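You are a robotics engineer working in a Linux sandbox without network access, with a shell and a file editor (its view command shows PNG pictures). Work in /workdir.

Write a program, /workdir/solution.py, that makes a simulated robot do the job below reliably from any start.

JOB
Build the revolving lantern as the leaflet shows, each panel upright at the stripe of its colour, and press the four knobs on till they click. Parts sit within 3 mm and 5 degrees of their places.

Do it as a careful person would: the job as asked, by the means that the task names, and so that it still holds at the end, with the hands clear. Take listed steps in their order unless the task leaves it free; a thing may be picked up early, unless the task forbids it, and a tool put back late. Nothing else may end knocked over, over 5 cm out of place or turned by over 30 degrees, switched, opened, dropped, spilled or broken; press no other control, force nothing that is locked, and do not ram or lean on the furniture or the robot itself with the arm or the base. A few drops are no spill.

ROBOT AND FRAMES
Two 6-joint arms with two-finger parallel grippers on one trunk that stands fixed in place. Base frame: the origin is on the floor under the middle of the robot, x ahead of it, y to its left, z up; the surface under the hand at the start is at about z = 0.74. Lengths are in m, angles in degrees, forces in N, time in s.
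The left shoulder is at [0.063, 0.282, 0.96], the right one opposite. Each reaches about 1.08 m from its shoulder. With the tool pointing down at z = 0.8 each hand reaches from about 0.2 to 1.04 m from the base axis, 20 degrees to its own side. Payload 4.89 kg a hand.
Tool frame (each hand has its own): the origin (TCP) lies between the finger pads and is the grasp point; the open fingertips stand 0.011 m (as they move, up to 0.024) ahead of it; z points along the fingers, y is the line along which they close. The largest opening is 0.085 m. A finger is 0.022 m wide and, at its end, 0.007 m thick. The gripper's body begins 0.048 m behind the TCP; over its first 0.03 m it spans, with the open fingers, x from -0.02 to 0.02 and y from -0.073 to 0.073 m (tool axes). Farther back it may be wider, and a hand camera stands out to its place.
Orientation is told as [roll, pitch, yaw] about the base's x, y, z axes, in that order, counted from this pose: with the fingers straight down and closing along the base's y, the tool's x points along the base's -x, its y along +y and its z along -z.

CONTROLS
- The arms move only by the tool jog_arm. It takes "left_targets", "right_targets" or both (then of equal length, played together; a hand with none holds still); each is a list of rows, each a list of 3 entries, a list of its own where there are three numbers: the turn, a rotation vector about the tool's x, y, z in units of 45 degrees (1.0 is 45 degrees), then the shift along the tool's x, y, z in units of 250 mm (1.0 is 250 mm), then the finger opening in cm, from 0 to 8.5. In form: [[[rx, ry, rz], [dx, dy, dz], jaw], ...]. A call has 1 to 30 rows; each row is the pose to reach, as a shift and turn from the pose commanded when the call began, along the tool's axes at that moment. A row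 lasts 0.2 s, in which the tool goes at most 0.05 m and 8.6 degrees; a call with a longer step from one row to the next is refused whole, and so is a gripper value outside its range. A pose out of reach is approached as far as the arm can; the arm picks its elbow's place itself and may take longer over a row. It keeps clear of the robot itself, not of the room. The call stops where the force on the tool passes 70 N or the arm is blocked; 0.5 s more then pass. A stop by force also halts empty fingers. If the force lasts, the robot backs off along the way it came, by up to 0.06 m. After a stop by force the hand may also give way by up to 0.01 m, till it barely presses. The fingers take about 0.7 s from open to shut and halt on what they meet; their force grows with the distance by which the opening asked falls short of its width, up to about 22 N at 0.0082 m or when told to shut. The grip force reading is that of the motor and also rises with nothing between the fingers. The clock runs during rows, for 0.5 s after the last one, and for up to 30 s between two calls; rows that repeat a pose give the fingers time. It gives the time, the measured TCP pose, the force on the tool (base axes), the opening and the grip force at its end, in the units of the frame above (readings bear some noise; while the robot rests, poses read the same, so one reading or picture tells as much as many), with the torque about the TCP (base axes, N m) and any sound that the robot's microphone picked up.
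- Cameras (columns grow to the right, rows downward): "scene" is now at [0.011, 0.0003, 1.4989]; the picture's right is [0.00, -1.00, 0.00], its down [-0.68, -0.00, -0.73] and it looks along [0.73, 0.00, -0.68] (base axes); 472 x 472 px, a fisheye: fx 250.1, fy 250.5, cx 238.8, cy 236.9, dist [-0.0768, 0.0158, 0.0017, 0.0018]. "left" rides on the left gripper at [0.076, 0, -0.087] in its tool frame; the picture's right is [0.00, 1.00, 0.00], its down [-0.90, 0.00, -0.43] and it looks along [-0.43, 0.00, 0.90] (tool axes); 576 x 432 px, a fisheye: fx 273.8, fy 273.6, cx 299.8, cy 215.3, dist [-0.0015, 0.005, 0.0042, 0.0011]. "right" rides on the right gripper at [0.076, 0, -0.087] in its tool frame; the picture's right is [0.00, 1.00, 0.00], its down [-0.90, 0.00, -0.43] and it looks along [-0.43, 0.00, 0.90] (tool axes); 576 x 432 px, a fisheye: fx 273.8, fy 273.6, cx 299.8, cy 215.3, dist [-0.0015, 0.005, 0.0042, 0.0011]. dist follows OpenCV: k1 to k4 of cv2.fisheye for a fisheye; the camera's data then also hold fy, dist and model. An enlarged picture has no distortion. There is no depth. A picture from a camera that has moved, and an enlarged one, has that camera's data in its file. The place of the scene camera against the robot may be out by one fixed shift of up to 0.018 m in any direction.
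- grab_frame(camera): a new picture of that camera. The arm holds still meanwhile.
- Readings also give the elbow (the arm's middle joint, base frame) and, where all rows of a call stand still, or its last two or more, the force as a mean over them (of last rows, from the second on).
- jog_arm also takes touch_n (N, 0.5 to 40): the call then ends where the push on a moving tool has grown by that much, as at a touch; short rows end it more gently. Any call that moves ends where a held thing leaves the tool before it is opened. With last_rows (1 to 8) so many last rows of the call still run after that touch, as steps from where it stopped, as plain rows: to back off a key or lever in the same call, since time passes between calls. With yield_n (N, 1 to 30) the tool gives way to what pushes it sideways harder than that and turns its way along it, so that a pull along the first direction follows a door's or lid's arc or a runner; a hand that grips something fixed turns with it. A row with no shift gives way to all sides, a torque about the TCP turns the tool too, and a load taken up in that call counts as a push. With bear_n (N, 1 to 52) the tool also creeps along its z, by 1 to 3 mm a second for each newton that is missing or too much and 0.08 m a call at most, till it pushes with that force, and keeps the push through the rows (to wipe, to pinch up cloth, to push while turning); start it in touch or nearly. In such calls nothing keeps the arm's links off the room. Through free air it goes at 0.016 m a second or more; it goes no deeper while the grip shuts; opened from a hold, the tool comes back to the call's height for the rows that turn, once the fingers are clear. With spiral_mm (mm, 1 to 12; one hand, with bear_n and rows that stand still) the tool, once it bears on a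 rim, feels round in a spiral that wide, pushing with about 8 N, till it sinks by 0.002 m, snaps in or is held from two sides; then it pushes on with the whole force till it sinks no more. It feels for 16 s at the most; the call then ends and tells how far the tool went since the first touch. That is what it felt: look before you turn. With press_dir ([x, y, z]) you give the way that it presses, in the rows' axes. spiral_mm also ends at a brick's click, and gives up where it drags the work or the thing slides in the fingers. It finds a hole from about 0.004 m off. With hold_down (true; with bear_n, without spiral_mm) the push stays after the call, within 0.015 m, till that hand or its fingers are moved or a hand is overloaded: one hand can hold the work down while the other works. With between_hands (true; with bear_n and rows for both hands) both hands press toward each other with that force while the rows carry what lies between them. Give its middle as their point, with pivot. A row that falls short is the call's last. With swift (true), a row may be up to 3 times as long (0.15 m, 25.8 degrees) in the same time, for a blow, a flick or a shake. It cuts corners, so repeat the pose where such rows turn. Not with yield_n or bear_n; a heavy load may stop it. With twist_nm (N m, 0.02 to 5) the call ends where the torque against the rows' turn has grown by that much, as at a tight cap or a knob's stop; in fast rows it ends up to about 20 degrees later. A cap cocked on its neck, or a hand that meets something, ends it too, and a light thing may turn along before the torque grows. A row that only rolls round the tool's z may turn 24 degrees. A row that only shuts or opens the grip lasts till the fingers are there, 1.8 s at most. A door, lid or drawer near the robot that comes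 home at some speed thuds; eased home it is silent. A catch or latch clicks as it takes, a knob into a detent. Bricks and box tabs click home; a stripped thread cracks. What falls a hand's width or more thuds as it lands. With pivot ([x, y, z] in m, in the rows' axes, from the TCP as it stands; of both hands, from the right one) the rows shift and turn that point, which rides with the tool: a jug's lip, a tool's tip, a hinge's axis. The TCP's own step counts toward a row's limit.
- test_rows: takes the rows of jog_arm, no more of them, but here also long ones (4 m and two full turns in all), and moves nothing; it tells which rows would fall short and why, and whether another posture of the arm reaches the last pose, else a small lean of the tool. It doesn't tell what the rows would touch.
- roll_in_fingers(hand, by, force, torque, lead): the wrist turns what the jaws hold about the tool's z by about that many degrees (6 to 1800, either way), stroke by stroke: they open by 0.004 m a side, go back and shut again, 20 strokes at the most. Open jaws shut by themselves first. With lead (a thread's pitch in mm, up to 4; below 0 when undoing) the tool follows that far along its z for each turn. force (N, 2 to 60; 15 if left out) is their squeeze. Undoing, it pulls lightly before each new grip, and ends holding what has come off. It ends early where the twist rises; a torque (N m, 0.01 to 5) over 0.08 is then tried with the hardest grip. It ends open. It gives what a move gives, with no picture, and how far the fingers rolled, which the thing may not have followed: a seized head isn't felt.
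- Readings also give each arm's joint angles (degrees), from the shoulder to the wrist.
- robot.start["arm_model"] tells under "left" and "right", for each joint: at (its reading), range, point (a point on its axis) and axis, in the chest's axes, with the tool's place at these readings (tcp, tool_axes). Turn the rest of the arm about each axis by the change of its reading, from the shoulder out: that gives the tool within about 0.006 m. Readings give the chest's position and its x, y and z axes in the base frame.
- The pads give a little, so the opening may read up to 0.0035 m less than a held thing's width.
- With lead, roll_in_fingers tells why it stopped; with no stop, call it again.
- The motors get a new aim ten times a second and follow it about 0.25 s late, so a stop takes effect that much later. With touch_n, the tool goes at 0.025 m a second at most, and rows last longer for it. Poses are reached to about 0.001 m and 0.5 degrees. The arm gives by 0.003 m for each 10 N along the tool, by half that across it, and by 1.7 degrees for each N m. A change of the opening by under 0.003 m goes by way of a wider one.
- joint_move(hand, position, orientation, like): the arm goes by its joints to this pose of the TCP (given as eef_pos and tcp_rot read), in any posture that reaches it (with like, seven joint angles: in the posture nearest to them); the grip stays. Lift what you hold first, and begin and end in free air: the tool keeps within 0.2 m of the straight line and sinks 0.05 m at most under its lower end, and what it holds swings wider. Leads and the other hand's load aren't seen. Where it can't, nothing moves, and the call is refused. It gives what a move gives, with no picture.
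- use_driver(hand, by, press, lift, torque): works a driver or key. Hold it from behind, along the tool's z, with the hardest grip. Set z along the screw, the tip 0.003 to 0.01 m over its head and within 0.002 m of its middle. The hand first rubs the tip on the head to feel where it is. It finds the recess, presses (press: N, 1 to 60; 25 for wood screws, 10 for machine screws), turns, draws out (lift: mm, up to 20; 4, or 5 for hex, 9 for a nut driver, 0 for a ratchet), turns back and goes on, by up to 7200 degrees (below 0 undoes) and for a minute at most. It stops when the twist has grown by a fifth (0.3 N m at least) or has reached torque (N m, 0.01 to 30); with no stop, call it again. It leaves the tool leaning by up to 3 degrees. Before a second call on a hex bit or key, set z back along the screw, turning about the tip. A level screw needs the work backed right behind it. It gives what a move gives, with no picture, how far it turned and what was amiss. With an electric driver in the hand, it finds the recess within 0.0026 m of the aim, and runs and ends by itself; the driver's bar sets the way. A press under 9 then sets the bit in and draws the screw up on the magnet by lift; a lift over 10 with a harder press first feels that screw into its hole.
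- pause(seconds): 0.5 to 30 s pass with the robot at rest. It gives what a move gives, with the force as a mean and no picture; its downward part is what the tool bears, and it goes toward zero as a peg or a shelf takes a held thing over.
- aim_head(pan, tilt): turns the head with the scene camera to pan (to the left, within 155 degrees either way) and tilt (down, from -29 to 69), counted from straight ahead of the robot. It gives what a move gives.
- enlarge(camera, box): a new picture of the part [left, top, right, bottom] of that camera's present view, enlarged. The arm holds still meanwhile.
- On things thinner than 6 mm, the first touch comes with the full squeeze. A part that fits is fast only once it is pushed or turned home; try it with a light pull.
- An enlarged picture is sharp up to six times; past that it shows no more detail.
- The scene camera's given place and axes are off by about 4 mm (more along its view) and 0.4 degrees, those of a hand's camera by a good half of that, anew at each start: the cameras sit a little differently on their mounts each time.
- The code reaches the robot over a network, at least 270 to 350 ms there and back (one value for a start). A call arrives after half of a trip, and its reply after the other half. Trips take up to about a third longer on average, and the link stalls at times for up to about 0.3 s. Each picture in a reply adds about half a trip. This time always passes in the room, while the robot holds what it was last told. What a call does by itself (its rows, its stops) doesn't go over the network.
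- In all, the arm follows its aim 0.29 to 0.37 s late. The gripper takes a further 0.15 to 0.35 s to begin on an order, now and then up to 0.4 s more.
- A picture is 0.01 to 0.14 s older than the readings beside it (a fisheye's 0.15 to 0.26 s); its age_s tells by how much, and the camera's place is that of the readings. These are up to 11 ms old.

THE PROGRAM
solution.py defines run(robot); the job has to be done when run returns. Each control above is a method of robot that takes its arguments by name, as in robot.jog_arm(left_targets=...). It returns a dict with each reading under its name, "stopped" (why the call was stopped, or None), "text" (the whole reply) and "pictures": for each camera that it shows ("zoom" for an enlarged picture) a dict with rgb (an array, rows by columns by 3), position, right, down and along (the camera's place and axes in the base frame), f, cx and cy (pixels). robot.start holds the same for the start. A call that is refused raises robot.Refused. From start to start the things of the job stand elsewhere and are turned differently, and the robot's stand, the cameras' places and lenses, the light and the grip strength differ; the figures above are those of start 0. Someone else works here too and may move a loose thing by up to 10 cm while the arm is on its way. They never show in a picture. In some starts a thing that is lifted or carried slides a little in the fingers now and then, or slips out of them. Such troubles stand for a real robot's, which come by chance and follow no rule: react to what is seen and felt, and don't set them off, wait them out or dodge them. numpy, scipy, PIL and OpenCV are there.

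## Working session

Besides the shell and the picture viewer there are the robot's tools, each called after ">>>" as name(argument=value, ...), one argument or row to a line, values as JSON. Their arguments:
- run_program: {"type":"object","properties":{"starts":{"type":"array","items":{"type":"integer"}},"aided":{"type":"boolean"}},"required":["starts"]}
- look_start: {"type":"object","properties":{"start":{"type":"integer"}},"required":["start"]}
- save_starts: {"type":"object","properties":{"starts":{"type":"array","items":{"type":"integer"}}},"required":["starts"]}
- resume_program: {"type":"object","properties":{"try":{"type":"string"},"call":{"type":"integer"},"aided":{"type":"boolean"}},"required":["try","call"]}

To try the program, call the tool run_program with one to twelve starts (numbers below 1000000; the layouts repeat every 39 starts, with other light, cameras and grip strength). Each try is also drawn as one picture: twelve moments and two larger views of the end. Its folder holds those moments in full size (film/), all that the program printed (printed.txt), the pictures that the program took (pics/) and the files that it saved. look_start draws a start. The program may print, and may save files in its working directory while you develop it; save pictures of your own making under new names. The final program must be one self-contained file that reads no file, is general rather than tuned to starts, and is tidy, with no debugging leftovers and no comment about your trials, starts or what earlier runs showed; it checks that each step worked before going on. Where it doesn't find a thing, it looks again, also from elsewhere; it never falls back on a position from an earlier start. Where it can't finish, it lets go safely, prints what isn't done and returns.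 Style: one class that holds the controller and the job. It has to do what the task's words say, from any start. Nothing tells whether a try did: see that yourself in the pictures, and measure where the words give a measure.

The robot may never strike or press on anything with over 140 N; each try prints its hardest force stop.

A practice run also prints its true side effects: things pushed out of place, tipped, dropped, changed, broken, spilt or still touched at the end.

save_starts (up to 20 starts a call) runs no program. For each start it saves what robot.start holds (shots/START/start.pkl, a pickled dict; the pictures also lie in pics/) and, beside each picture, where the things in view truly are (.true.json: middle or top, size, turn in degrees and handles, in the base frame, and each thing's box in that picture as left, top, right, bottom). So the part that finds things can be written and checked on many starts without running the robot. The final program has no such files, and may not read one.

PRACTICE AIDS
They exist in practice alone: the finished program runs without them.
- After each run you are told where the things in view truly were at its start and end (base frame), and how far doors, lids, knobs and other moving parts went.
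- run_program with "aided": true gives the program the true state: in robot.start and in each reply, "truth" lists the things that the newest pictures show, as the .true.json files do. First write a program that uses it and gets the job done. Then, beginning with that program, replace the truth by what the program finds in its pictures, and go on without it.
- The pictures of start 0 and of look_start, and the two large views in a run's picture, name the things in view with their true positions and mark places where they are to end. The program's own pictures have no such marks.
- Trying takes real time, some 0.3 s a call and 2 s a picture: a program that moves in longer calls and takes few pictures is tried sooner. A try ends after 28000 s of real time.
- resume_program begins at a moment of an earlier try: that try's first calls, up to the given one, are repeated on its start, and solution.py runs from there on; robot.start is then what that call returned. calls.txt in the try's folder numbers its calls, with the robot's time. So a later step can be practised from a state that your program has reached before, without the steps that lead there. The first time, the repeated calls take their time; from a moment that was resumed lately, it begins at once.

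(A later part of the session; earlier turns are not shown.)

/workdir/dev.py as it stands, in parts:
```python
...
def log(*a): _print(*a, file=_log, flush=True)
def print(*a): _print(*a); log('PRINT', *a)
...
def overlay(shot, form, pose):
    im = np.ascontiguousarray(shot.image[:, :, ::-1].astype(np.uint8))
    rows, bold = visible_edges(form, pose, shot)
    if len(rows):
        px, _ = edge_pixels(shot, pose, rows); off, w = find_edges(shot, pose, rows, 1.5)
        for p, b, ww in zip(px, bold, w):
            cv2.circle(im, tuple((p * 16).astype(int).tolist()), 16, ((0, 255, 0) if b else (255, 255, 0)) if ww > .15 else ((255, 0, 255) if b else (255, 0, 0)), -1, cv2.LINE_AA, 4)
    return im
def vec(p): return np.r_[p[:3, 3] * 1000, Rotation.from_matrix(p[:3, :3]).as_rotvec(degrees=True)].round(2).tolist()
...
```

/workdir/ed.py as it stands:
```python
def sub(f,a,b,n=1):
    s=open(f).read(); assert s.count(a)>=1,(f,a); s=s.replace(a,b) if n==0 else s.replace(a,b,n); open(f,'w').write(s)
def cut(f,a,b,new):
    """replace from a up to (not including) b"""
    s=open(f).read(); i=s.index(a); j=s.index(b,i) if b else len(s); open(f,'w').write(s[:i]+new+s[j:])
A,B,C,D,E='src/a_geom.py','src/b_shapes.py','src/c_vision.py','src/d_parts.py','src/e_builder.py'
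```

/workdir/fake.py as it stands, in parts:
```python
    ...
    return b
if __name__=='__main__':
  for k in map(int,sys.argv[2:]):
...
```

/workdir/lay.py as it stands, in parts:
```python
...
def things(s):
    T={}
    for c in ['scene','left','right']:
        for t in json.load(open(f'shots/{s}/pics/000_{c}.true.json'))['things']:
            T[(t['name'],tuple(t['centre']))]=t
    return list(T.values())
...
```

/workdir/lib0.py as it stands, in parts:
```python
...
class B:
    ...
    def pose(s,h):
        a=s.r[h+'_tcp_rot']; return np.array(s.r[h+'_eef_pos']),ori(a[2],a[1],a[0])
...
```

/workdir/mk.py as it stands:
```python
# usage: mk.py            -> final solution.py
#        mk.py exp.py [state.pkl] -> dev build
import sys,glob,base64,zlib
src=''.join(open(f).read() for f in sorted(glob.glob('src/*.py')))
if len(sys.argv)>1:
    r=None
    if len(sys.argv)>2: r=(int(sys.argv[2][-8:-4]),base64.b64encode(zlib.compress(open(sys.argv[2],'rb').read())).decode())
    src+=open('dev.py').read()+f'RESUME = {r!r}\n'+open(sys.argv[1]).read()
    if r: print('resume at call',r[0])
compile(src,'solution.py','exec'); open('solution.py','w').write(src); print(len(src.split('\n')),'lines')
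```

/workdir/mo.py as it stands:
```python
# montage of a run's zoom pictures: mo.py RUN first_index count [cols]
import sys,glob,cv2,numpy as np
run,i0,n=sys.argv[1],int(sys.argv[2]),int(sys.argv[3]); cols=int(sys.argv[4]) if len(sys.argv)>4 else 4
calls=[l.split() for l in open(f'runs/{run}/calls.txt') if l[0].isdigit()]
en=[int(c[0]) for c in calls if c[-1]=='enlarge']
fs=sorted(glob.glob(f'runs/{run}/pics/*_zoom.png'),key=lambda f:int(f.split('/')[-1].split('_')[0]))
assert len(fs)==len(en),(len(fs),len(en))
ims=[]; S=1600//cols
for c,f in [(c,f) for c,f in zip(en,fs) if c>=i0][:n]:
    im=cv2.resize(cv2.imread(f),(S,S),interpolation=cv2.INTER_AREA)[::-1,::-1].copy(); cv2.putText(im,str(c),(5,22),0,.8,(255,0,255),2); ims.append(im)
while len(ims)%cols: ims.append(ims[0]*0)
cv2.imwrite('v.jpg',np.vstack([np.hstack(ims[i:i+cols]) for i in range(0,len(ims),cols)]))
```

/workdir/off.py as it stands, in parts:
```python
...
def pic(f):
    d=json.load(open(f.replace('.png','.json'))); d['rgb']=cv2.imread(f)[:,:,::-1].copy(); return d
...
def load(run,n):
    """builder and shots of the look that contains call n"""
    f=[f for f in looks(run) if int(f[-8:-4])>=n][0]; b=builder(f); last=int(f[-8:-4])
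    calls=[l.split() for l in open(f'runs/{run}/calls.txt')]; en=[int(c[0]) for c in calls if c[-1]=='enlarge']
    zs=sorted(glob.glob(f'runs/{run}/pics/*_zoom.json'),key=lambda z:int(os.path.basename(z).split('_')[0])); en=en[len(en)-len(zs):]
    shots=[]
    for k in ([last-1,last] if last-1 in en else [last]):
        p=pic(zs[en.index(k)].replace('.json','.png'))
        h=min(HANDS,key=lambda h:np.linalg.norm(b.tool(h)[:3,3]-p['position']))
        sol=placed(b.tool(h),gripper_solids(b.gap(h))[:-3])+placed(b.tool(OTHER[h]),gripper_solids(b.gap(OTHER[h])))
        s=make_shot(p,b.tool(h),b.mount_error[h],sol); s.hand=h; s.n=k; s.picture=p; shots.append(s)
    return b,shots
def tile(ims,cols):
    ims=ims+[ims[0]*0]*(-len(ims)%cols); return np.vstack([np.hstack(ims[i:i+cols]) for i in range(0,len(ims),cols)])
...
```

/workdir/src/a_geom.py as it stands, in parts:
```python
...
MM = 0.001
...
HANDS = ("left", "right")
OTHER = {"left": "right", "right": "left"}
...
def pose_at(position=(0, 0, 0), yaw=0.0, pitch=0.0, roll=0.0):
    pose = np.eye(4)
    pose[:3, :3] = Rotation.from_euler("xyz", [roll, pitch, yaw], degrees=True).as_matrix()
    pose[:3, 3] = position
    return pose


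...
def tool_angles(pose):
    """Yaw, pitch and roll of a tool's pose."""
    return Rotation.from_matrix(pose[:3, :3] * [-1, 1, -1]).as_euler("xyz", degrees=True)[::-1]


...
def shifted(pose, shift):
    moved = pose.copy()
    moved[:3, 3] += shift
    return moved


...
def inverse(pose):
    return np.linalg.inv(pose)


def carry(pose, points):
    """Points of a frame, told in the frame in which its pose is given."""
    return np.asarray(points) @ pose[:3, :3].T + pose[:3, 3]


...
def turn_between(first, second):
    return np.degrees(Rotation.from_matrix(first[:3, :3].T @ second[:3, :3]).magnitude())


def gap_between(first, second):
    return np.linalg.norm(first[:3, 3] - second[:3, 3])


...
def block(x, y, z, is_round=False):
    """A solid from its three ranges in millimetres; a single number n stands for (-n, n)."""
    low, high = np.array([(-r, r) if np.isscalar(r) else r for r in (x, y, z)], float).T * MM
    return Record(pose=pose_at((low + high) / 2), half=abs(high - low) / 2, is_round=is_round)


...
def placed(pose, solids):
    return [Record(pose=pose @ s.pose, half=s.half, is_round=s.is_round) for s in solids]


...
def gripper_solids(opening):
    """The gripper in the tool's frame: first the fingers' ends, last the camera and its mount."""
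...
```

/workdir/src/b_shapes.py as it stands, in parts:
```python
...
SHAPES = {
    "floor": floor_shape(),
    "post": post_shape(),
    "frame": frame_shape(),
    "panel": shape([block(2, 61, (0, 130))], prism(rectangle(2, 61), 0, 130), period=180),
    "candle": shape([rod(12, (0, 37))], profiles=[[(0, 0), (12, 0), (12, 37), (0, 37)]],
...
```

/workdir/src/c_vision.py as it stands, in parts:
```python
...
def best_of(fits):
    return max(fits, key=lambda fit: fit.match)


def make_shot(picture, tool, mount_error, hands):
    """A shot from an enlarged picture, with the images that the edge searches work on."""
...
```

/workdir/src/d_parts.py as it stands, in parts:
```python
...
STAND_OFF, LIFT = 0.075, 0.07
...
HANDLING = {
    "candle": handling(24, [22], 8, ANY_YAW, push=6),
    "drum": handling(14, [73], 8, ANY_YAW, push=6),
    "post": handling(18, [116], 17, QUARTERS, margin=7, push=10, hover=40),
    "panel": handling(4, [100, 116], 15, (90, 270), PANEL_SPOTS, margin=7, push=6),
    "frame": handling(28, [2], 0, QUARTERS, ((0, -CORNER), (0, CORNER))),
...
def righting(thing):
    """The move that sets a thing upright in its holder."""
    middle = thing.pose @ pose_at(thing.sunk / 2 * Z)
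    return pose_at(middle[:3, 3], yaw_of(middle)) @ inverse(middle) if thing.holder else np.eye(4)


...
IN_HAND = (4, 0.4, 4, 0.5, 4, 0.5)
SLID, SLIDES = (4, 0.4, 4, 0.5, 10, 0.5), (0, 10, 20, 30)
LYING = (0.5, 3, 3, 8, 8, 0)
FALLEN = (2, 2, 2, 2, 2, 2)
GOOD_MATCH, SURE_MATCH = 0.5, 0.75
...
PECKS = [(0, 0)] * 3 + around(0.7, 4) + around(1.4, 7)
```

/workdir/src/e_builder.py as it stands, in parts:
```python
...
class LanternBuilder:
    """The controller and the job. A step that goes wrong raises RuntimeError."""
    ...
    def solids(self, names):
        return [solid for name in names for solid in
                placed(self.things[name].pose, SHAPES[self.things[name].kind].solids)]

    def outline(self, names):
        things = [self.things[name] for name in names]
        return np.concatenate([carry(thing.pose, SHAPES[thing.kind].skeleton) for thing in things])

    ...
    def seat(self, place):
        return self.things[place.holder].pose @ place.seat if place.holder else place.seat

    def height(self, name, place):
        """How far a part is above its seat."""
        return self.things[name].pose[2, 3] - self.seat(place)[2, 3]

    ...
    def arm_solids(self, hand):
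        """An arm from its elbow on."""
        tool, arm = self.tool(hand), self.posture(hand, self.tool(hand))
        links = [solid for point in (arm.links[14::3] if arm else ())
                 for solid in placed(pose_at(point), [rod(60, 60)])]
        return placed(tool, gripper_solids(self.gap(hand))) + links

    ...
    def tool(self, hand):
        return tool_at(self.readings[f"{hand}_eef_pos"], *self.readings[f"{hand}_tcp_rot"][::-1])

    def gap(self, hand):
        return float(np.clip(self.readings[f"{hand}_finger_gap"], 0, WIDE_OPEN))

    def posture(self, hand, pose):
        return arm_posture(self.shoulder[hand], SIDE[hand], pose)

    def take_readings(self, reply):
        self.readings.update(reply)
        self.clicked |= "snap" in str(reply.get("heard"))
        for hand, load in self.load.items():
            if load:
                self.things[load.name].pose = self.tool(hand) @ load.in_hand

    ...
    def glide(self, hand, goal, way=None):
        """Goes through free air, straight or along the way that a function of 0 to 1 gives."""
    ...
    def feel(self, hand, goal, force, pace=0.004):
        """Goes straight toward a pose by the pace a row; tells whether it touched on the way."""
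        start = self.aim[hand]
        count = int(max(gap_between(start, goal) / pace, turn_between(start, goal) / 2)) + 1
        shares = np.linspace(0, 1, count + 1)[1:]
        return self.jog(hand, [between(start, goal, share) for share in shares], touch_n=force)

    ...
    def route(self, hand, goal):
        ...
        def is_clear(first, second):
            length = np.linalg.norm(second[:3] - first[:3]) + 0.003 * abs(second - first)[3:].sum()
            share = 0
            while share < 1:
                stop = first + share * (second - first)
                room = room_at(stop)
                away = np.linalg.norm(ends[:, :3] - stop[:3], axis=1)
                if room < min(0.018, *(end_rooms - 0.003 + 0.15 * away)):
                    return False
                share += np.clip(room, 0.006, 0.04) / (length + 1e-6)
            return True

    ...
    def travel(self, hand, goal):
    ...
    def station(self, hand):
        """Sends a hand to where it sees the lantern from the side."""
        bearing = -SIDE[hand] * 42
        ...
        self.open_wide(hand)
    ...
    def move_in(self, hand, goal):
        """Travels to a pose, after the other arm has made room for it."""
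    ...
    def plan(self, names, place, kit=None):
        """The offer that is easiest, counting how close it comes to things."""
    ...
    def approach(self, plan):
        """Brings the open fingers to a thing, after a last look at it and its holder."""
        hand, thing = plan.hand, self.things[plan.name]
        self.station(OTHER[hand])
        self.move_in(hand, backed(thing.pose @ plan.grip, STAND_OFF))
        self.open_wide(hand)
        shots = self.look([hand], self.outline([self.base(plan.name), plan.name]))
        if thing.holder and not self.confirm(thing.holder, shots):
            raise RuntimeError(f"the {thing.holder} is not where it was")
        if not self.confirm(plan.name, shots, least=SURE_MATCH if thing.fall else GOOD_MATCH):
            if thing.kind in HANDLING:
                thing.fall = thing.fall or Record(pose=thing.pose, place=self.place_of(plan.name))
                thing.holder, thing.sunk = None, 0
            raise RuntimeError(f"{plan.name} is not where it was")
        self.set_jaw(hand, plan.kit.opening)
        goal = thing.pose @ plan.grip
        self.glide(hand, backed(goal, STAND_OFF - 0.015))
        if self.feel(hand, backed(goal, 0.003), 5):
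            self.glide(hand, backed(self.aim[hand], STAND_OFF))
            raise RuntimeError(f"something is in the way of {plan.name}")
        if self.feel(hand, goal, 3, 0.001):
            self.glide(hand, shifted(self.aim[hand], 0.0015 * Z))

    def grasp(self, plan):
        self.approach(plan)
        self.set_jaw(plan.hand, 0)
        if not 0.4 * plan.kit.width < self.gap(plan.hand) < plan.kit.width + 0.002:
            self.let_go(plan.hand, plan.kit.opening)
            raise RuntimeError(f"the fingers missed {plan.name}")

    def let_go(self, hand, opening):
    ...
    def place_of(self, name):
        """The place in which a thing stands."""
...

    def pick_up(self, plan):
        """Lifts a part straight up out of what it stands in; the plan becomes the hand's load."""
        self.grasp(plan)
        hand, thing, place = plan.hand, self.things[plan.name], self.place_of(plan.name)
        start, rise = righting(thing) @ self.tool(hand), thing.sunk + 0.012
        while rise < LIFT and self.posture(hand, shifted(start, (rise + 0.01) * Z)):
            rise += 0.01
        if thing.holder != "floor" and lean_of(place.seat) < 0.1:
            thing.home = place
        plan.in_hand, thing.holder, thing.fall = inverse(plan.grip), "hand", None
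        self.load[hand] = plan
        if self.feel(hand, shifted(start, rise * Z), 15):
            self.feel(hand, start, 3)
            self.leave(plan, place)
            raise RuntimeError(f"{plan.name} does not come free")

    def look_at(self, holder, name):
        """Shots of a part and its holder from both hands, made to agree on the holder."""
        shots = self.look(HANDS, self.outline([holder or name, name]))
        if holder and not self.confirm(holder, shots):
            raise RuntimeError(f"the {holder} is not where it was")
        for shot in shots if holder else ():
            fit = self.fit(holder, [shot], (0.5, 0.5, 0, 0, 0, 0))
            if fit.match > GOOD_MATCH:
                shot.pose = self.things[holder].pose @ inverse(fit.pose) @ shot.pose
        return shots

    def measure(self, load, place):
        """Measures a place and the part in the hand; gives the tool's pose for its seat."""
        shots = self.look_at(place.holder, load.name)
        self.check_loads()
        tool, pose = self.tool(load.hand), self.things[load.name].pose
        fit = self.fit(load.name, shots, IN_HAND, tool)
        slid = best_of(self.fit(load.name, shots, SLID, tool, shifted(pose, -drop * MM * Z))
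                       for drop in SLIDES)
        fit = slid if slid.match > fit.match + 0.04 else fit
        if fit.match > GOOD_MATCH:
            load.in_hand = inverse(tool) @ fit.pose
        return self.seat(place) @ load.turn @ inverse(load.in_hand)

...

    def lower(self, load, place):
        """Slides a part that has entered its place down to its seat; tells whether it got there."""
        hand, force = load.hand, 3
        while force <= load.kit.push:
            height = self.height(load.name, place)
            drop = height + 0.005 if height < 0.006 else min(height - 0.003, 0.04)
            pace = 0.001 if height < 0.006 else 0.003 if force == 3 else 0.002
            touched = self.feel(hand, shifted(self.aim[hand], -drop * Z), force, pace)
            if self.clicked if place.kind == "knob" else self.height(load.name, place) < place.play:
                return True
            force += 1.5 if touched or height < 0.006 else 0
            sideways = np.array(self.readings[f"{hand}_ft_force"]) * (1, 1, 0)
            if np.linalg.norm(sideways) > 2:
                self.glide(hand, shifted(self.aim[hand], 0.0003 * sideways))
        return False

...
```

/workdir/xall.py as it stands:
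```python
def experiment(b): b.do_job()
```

View /workdir/v.jpg

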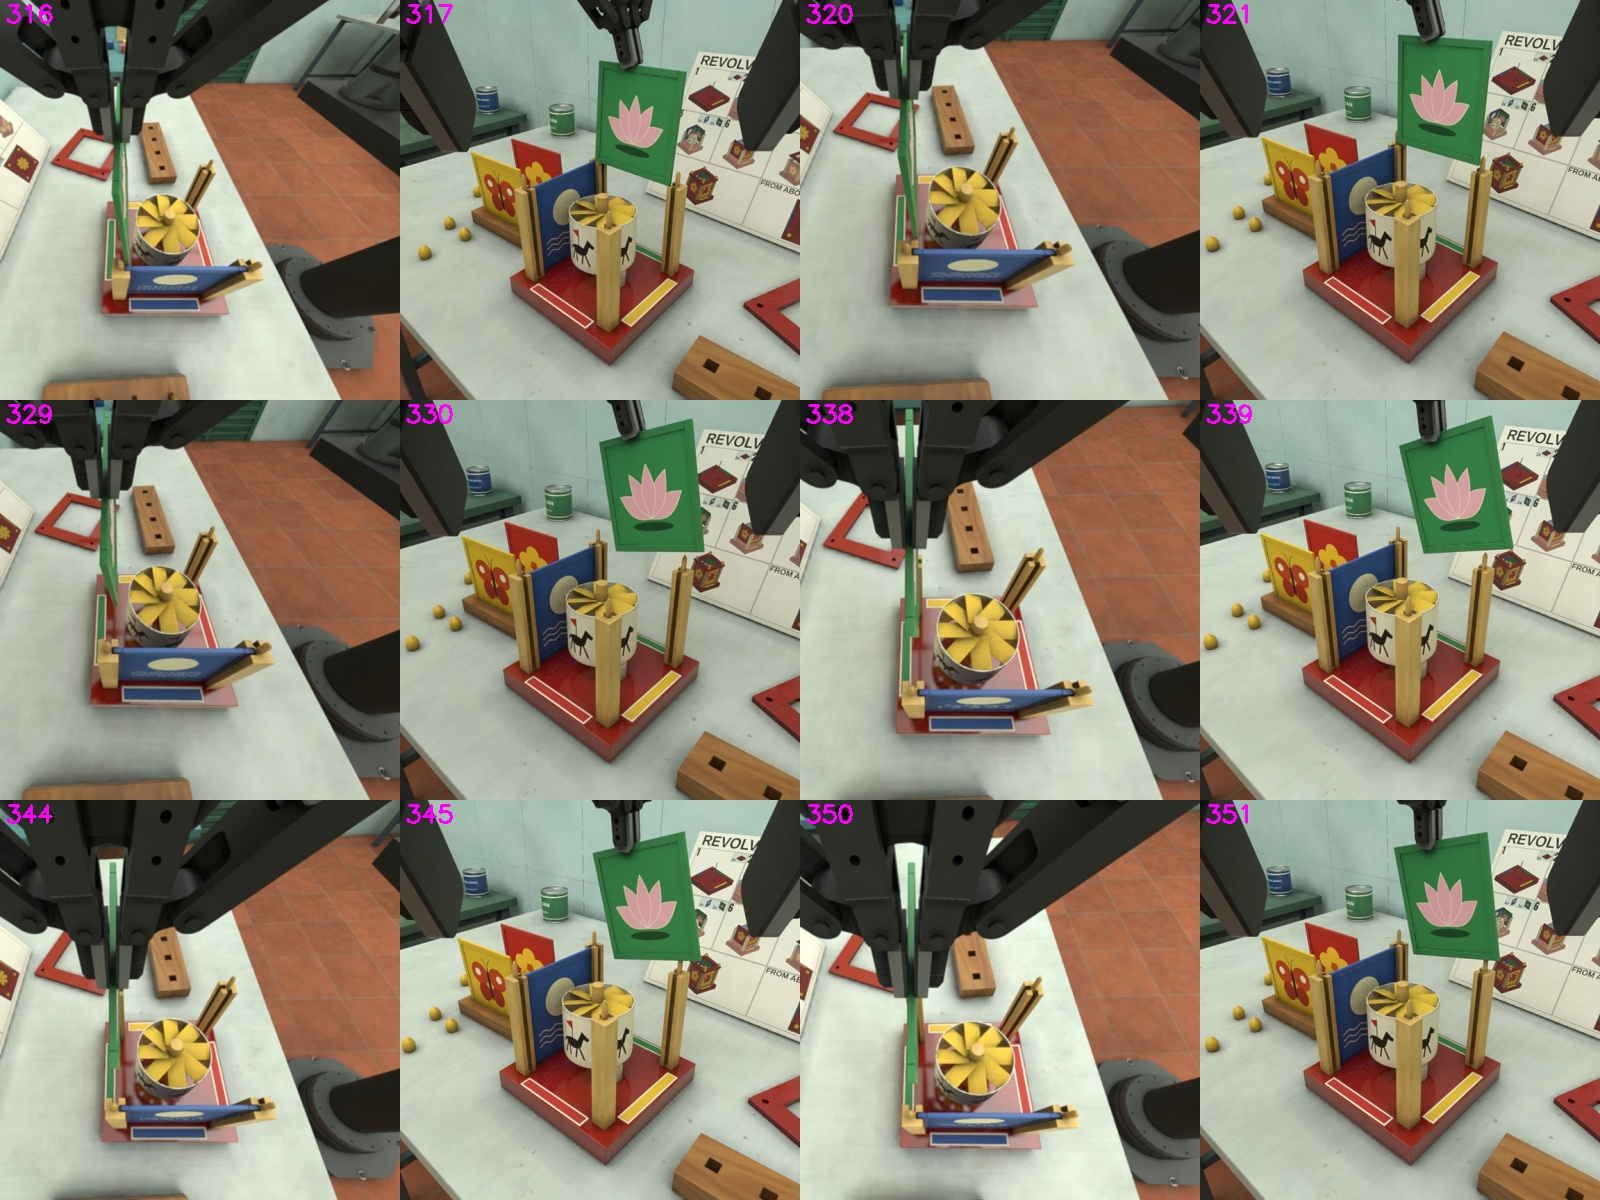

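```bash
cd /workdir; grep -h "inhand" runs/034_*/log.txt runs/037_*/log.txt | python -c "
import sys,numpy as np
v=np.array([eval(l[l.index('['):]) for l in sys.stdin]); print(len(v)); 
d=np.linalg.norm(v[:,:3],axis=1); r=np.linalg.norm(v[:,3:],axis=1)
for k in np.argsort(-d)[:14]: print(v[k])
print(np.sort(r)[::-1][:20].round(1))
"; grep -h -B12 "inhand" runs/034_start54/log.txt | grep -A8 "panel 2 @.* m0.32" | cut -c1-200; grep -n "put_back\|does not go" -r runs/0*/printed.txt | head; cat xdrop.py | head -30
```

```text
376
[ 2.44  0.29 22.26 -0.1  -0.29 -0.29]
[-1.188e+01 -2.700e-01 -1.310e+00 -1.000e-01  1.190e+01 -1.000e-02]
[ 1.27  0.21  7.77 -0.01  0.08 -0.05]
[-4.64  0.06  2.9   0.24  0.04 -0.13]
[-2.57  0.17  4.71 -0.12  0.87 -0.  ]
[-3.81  0.81  3.54 -0.45 -0.06 -0.06]
[-2.32  0.15  4.67 -0.06 -0.19 -0.02]
[-3.07  0.55  3.96  0.07  0.42 -0.17]
[ 1.2   0.26  4.68 -0.16 -1.01  0.01]
[-2.12  0.3   4.19 -0.07  0.76 -0.15]
[ 4.45 -0.34 -0.13  0.12 -1.57 -0.03]
[ 2.61  0.02 -2.71 -0.03 -2.43  0.  ]
[ 2.58  0.09 -2.72 -0.12 -1.57  0.  ]
[ 2.62  0.22 -2.47 -0.12 -5.19  0.  ]
[11.9  7.1  5.7  5.6  5.2  4.3  3.6  3.3  3.3  3.3  3.2  3.1  3.1  3.1
  3.   3.   2.9  2.9  2.8  2.8]
runs/036_start20/printed.txt:1:Setback: panel 3 does not go into its place.
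def experiment(b):
    rng=np.random.default_rng(int(b.tool('left')[0,3]*1e6))
    b.prepare(); b.attempt(b.bring_rack_in_reach); b.attempt(b.bring_floor_in_reach)
    feel=b.feel
    def short(hand,goal,force,pace=.004):
        if force==15 and b.load[hand]:
            goal=between(b.aim[hand],goal,min(1,rng.uniform(.03,.06)/gap_between(b.aim[hand],goal)))
        return feel(hand,goal,force,pace)
    b.__class__.feel_=short
    for place in LEAFLET_STEPS[6:10]*2:
        names=b.parts_for(place); b.dump('state'); log('== DROP',place.title,'call',b.robot.n,'t')
        try:
            load=b.plan(names,place); Dev.feel=lambda s,*a: short(*a); b.pick_up(load); del Dev.feel
            hand=load.hand; t=b.things[load.name]
            t.holder,t.sunk=load.origin.holder,load.origin.entry; back=b.seat(load.origin)
            log('DROP',load.name,(t.pose-back)[:3,3]*1e3); b.load[hand]=None; t.pose=back
            b.set_jaw(hand,load.kit.width+.003); b.glide(hand,backed(b.aim[hand],.05)); b.open_wide(hand)
            f=b.fit(load.name,b.look([hand],b.outline([load.name]))); log('AFTER',load.name,round(f.match,2))
            if f.match<.8: break
        except RuntimeError as e:
            print('stop',place.title,e); break
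    b.dump('state'); b.overviews(OVERVIEW_SPOTS[0])
    for h in HANDS: b.park(h)
```

```bash
cd /workdir; python mo.py 036_start20 411 12 4
```

```text
(no output)
```

View /workdir/v.jpg

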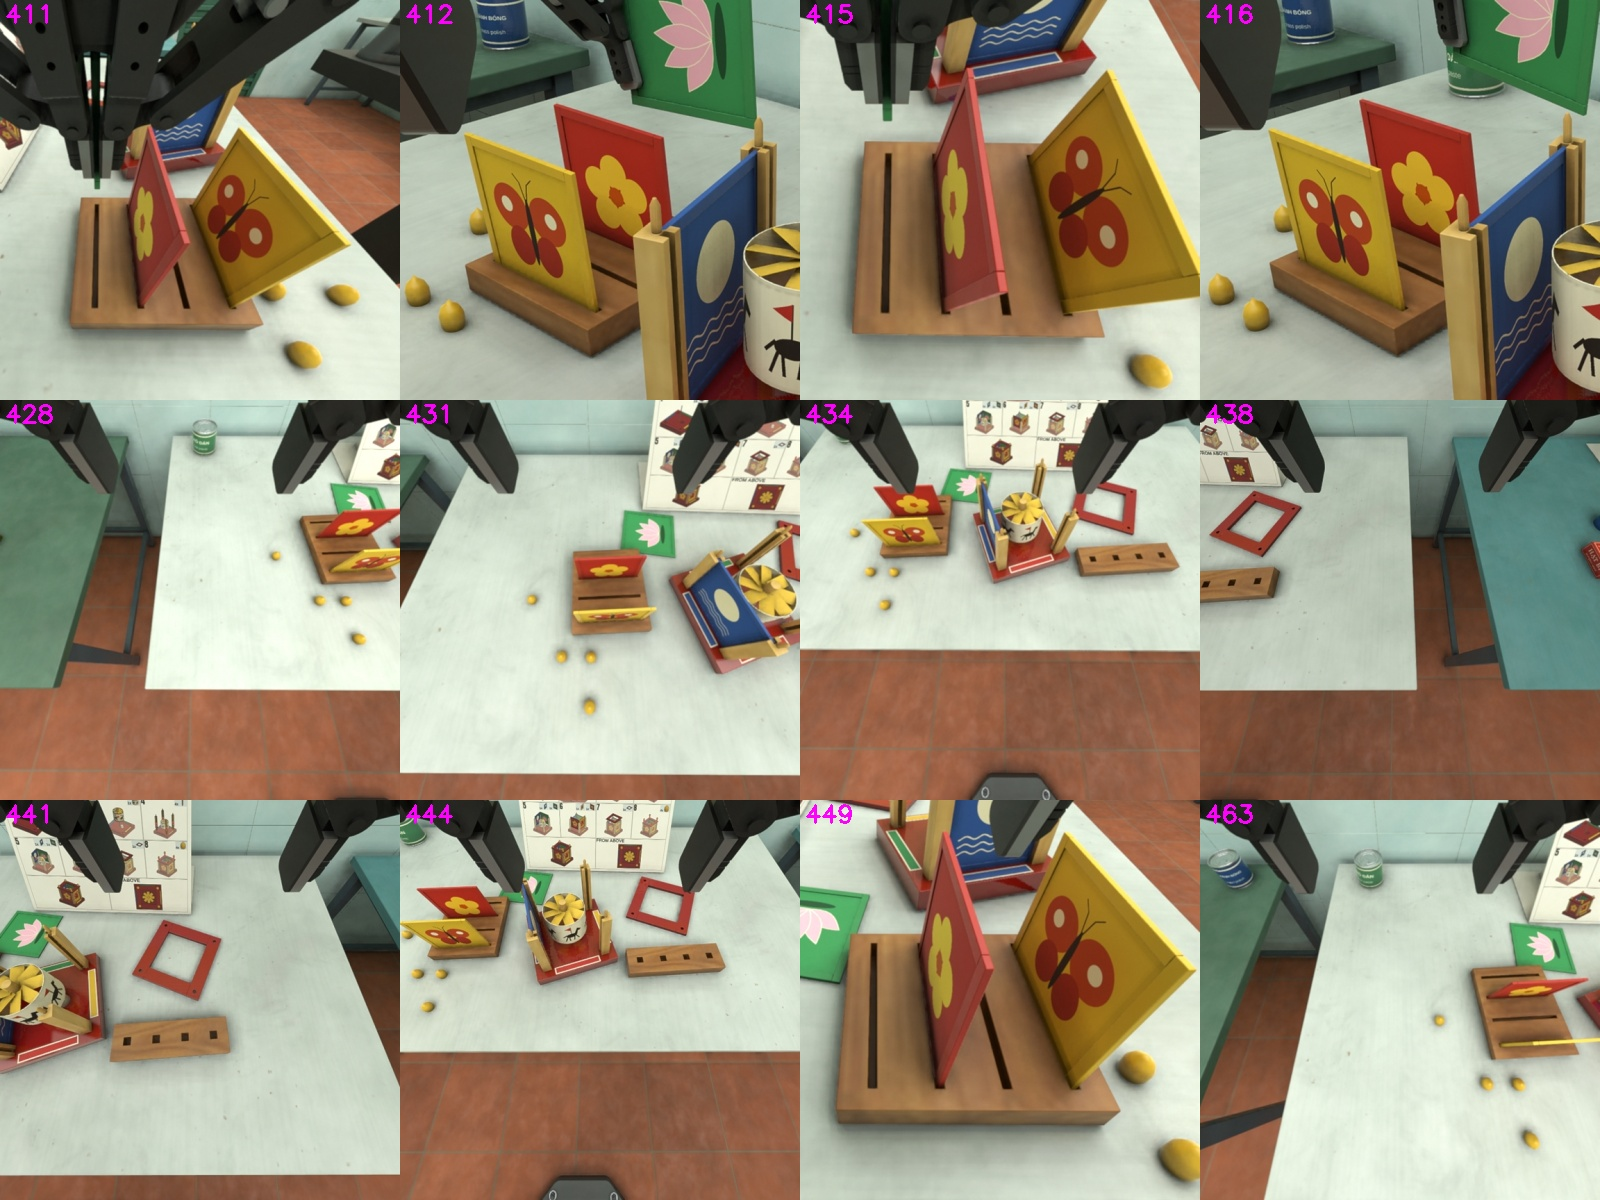

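```bash
cd /workdir; mkdir -p bak/s2; cp src/* bak/s2/; cat > p1.py <<'EOF'
from ed import *
# route: an end that is out of reach does not lift the checks on the whole way
sub(E,'''                away = np.linalg.norm(ends[:, :3] - stop[:3], axis=1)
                if room < min(0.018, *(end_rooms - 0.003 + 0.15 * away)):
''','''                away = np.linalg.norm(ends[:, :3] - stop[:3], axis=1)
                needed = np.maximum(end_rooms, np.where(away < 0.03, -1, -0.02))
                if room < min(0.018, *(needed - 0.003 + 0.15 * away)):
''')
sub(E,'''    def take_readings(self, reply):''','''    def raised(self, hand, pose, least, most):
        """A tool's pose raised by the least height, and on toward the most while it is in reach."""
        while least < most and self.posture(hand, shifted(pose, (least + 0.005) * Z)):
            least += 0.005
        return shifted(pose, least * Z)

    def take_readings(self, reply):''')
sub(E,'''            if thing.kind in HANDLING:
                thing.fall = thing.fall or Record(pose=thing.pose, place=self.place_of(plan.name))
                thing.holder, thing.sunk = None, 0
            raise''','''            self.note_astray(plan.name)
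            raise''')
sub(E,'''            self.let_go(plan.hand, plan.kit.opening)
            raise RuntimeError(f"the fingers missed''','''            self.let_go(plan.hand, plan.kit.opening)
            self.note_astray(plan.name)
            raise RuntimeError(f"the fingers missed''')
sub(E,'''    def pick_up(self, plan):''','''    def note_astray(self, name):
        """Marks a part that is not where it should be as one that may have fallen."""
        thing = self.things[name]
        if thing.kind in HANDLING:
            thing.fall = thing.fall or Record(pose=thing.pose, place=self.place_of(name))
            thing.holder, thing.sunk = None, 0

    def pick_up(self, plan):''')
sub(E,'''        start, rise = righting(thing) @ self.tool(hand), thing.sunk + 0.012
        while rise < LIFT and self.posture(hand, shifted(start, (rise + 0.01) * Z)):
            rise += 0.01
''','''        start = righting(thing) @ self.tool(hand)
''')
sub(E,'''self.feel(hand, shifted(start, rise * Z), 15)''','''self.feel(hand, self.raised(hand, start, thing.sunk + 0.012, LIFT), 15)''')
cut(E,'''        tool, pose = self.tool(load.hand), self.things[load.name].pose''','''    def lower(self''','''        tool = self.tool(load.hand)
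        fit = self.fit(load.name, shots, IN_HAND, tool)
        for swings in SWINGS:
            slid = best_of(self.fit(load.name, shots, SLID, tool, shifted(
                tool @ pose_at(pitch=swing) @ load.in_hand, -drop * MM * Z))
                           for drop, swing in product(SLIDES, swings))
            fit = slid if slid.match > fit.match + 0.04 else fit
            if fit.match > SURE_MATCH:
                break
        if fit.match > GOOD_MATCH:
            load.in_hand = inverse(tool) @ fit.pose
        return self.seated(load, place)

    def seated(self, load, place):
        """The tool's pose when the part that it holds sits in a place."""
        return self.seat(place) @ load.turn @ inverse(load.in_hand)

    def hover(self, load, place):
        """The tool's pose with the part that it holds well above a place."""
        return self.raised(load.hand, self.seated(load, place), place.entry + 0.008,
                           place.entry + load.kit.hover + 0.02)

    def line_up(self, load, place):
        """Brings the held part to just above a place; tells whether it hangs well there."""
        hand, points = load.hand, SHAPES[self.things[load.name].kind].skeleton
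        for _ in range(4):
            self.measure(load, place)
            goal, held = shifted(self.seated(load, place), (place.entry + 0.007) * Z), load.in_hand
            if place.kind == "panel" and (gap_between(load.grip, inverse(held)) > 0.014
                                          or turn_between(load.grip, inverse(held)) > 14):
                return False
            if abs(carry(goal @ held, points) - self.outline([load.name])).max() < 0.003:
                return True
            hover = self.hover(load, place)
            if hover[2, 3] > self.aim[hand][2, 3] + 0.005:
                self.feel(hand, shifted(self.aim[hand], (hover - self.aim[hand])[2, 3] * Z), 15)
            self.travel(hand, hover)
            self.feel(hand, goal, 3)
        return False

    def enter(self, load, place, peck):
        """Feels the held part a little way into a place; tells whether all of its foot went in."""
        thing, entry = self.things[load.name], place.entry
        seated, cocked = shifted(self.seated(load, place), np.array([*peck, 0]) * MM), 0
        self.glide(load.hand, shifted(seated, (entry + 0.003) * Z))
        self.feel(load.hand, shifted(seated, (entry - 0.005) * Z), 2.5, 0.001)
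        if thing.kind == "panel":
            self.measure(load, place)
            cocked = abs(thing.pose[2, 1]) * SHAPES["panel"].solids[0].half[1]
        return self.height(load.name, place) + cocked < max(entry - 0.0015, place.play)

    def insert(self, load, place):
        """Lines the held part up over a place and feels it in; tells whether it got there."""
        hand, self.clicked = load.hand, False
        self.move_in(hand, self.hover(load, place))
        if place.holder == "floor":
            self.station(OTHER[hand])
        for peck in PECKS:
            if not self.line_up(load, place):
                break
            if self.enter(load, place, peck) and self.lower(load, place):
                return True
            rise = place.entry + 0.007 - self.height(load.name, place)
            self.feel(hand, shifted(self.aim[hand], rise * Z), 15)
        return False

''')
sub(E,'''        """Measures a place and the part in the hand; gives the tool's pose for its seat."""''','''        """Measures a place, and how the part lies in the hand; it may have slid or swung."""''')
sub(E,'''        if fit.match > GOOD_MATCH:
            load.in_hand = inverse(tool) @ fit.pose
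        return self.seated(load, place)
''','''        if fit.match > GOOD_MATCH:
            load.in_hand, self.things[load.name].pose = inverse(tool) @ fit.pose, fit.pose
''')
sub(D,'''SLID, SLIDES = (4, 0.4, 4, 0.5, 10, 0.5), (0, 10, 20, 30)
''','''SLID, SLIDES, SWINGS = (4, 0.4, 4, 0.5, 10, 0.5), (0, 10, 20, 30), ((0,), (-30, 30, -60, 60))
''')
EOF
python p1.py; python mk.py xall.py; grep -h "^  fit .* m0\.[0-7]" runs/034_*/log.txt runs/037*/log.txt | grep -v floor | awk '{print $2}' | sort | uniq -c
```

```text
1907 lines
    117 candle
     34 drum
     29 frame
    281 knob
    221 panel
    197 post
     67 rack
```

```bash
cd /workdir; python - <<'EOF'
import glob,re,collections,numpy as np
d=collections.defaultdict(list)
for f in glob.glob('runs/034_*/log.txt')+glob.glob('runs/037_*/log.txt'):
    L=open(f).read().split('\n')
    for a,b in zip(L,L[1:]):
        if b.startswith('  inhand'):
            m=re.match(r'  fit (\w+).* m([\d.]+)',a); d[m[1]].append(float(m[2]))
for k,v in d.items(): print(k,len(v),np.sort(v)[:10], np.median(v))
EOF
grep -n "MOUNT green panel" -A30 runs/037_start20/log.txt | grep -E "MOUNT|fit panel|plan" | cut -c1-150
cat > t30.py <<'EOF'
from off import *
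b,sh=load('037_start20',int(sys.argv[1]))
g2t={s.hand:inverse(pose_at(s.picture['position'])@np.block([[np.array([s.picture[k] for k in('right','down','along')]).T,np.zeros((3,1))],[np.zeros((1,3)),1]]))@s.tool for s in sh}
run='036_start20'
calls=[l.split() for l in open(f'runs/{run}/calls.txt')]; en=[int(c[0].strip(':')) for c in calls if c[-1]=='enlarge']
zs=sorted(glob.glob(f'runs/{run}/pics/*_zoom.json'),key=lambda z:int(os.path.basename(z).split('_')[0]))
def shot(n,h):
    p=pic(zs[en.index(n)].replace('.json','.png'))
    g=pose_at(p['position']); g[:3,:3]=np.array([p[k] for k in('right','down','along')]).T
    t=g@g2t[h]; t[:3,:3]=Rotation.from_matrix(t[:3,:3]).as_matrix()
    b.readings[h+'_eef_pos']=t[:3,3]; b.readings[h+'_tcp_rot']=tool_angles(t)[::-1]
    return p,t
if __name__=='__main__':
  load_=b.load['left']; print(load_.name); ims=[]
  for n in (316,320,329,338,344,350,356,404,411):
    ps=[shot(n,'left'),shot(n+1,'right')]
    shots=[make_shot(p,t,b.mount_error[h],placed(t,gripper_solids(b.gap(h))[:-3])+b.arm_solids(OTHER[h])) for (p,t),h in zip(ps,HANDS)]
    b.take_readings({}); b.look=lambda *a: shots
    fit=LanternBuilder.fit; ms=[]
    def f(name,*a,**k):
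        r=fit(b,name,*a,**k); ms.append((name[:2],round(float(r.match),2))); return r
    b.fit=f; t0=time.time()
    try: b.measure(load_,load_.place if n<400 else b.things[load_.name].home)
    except RuntimeError as e: print(e)
    print(n,vec(load_.in_hand@load_.grip),[m for k,m in ms if k=='pa'],ms[0],round(time.time()-t0,1))
    ims.append(cv2.resize(overlay(shots[1],SHAPES['panel'],b.things[load_.name].pose),(400,400))[::-1,::-1])
  cv2.imwrite('v.jpg',tile(ims,5))
EOF
```

```text
candle 28 [0.8  0.84 0.85 0.85 0.86 0.87 0.87 0.87 0.87 0.88] 0.89
drum 24 [0.77 0.8  0.81 0.81 0.82 0.83 0.84 0.86 0.86 0.87] 0.89
post 101 [0.78 0.78 0.79 0.8  0.81 0.81 0.81 0.82 0.82 0.83] 0.87
panel 99 [0.59 0.84 0.84 0.84 0.86 0.86 0.86 0.86 0.87 0.87] 0.93
frame 24 [0.92 0.92 0.93 0.93 0.93 0.93 0.94 0.94 0.94 0.94] 0.95
knob 100 [0.75 0.75 0.76 0.77 0.77 0.79 0.79 0.79 0.79 0.8 ] 0.88
465:== MOUNT green panel call 304 t783.6
466- plan ['panel 3'] ('panel 3', 'left', array([-90., -18.,   0.]), array([0.    , 0.0178, 0.1264]), 0, np.float64(0.0)) 0.9s
471-  fit panel 3 @308 m1.00 d[0.73, 1.34, 0.0, -0.0, 0.39, -0.46] at[0.9211 0.2616 0.7474] 0.3s
485-  fit panel 3 @319 m0.95 d[-2.1, -0.06, -0.27, -0.03, 0.06, -0.04] at[0.8587 0.0304 0.9211] 0.5s
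491-  fit panel 3 @323 m0.97 d[-0.44, -0.18, -0.43, 0.13, 0.18, 0.02] at[0.8599 0.0312 0.9066] 0.5s
```

```bash
cd /workdir; python t30.py 319
```

```text
panel 3
316 [9.57, -0.52, 25.91, 1.1, 2.35, 0.07] [0.54, 0.54, 0.75, 0.82, 0.8] ('fl', 0.93) 2.7
320 [9.39, -0.46, 25.65, 1.4, 2.28, -0.12] [0.8, 0.8, 0.81, 0.69, 0.56] ('fl', 0.94) 3.0
329 [8.24, -0.6, 24.57, 1.69, -10.82, -0.23] [0.82, 0.82, 0.75, 0.66, 0.52] ('fl', 0.96) 3.0
338 [8.04, -0.5, 24.05, 1.31, -28.37, -0.22] [0.52, 0.88, 0.89, 0.52, 0.57] ('fl', 0.93) 2.7
344 [8.12, -0.16, 24.28, 1.04, -28.49, -0.12] [0.86, 0.86, 0.86, 0.68, 0.54] ('fl', 0.95) 2.4
350 [8.08, -0.17, 24.25, 1.09, -28.61, 0.0] [0.95, 0.95, 0.95, 0.7, 0.45] ('fl', 0.94) 2.9
356 [7.96, -0.04, 23.9, 0.85, -28.58, 0.08] [0.94, 0.94, 0.94, 0.7, 0.47] ('fl', 0.94) 2.5
404 [8.0, -0.01, 23.62, 0.29, -28.57, 0.27] [0.95, 0.95, 0.94, 0.76, 0.54] ('ra', 0.97) 1.8
411 [32.27, -0.02, 44.72, 0.18, -11.18, -0.08] [0.38, 0.37, 0.38, 0.52, 0.57, 0.35, 0.4, 0.39, 0.4, 0.44, 0.47, 0.43, 0.34, 0.46, 0.58, 0.39, 0.35, 0.44, 0.43, 0.48, 0.52] ('ra', 0.98) 6.7
```

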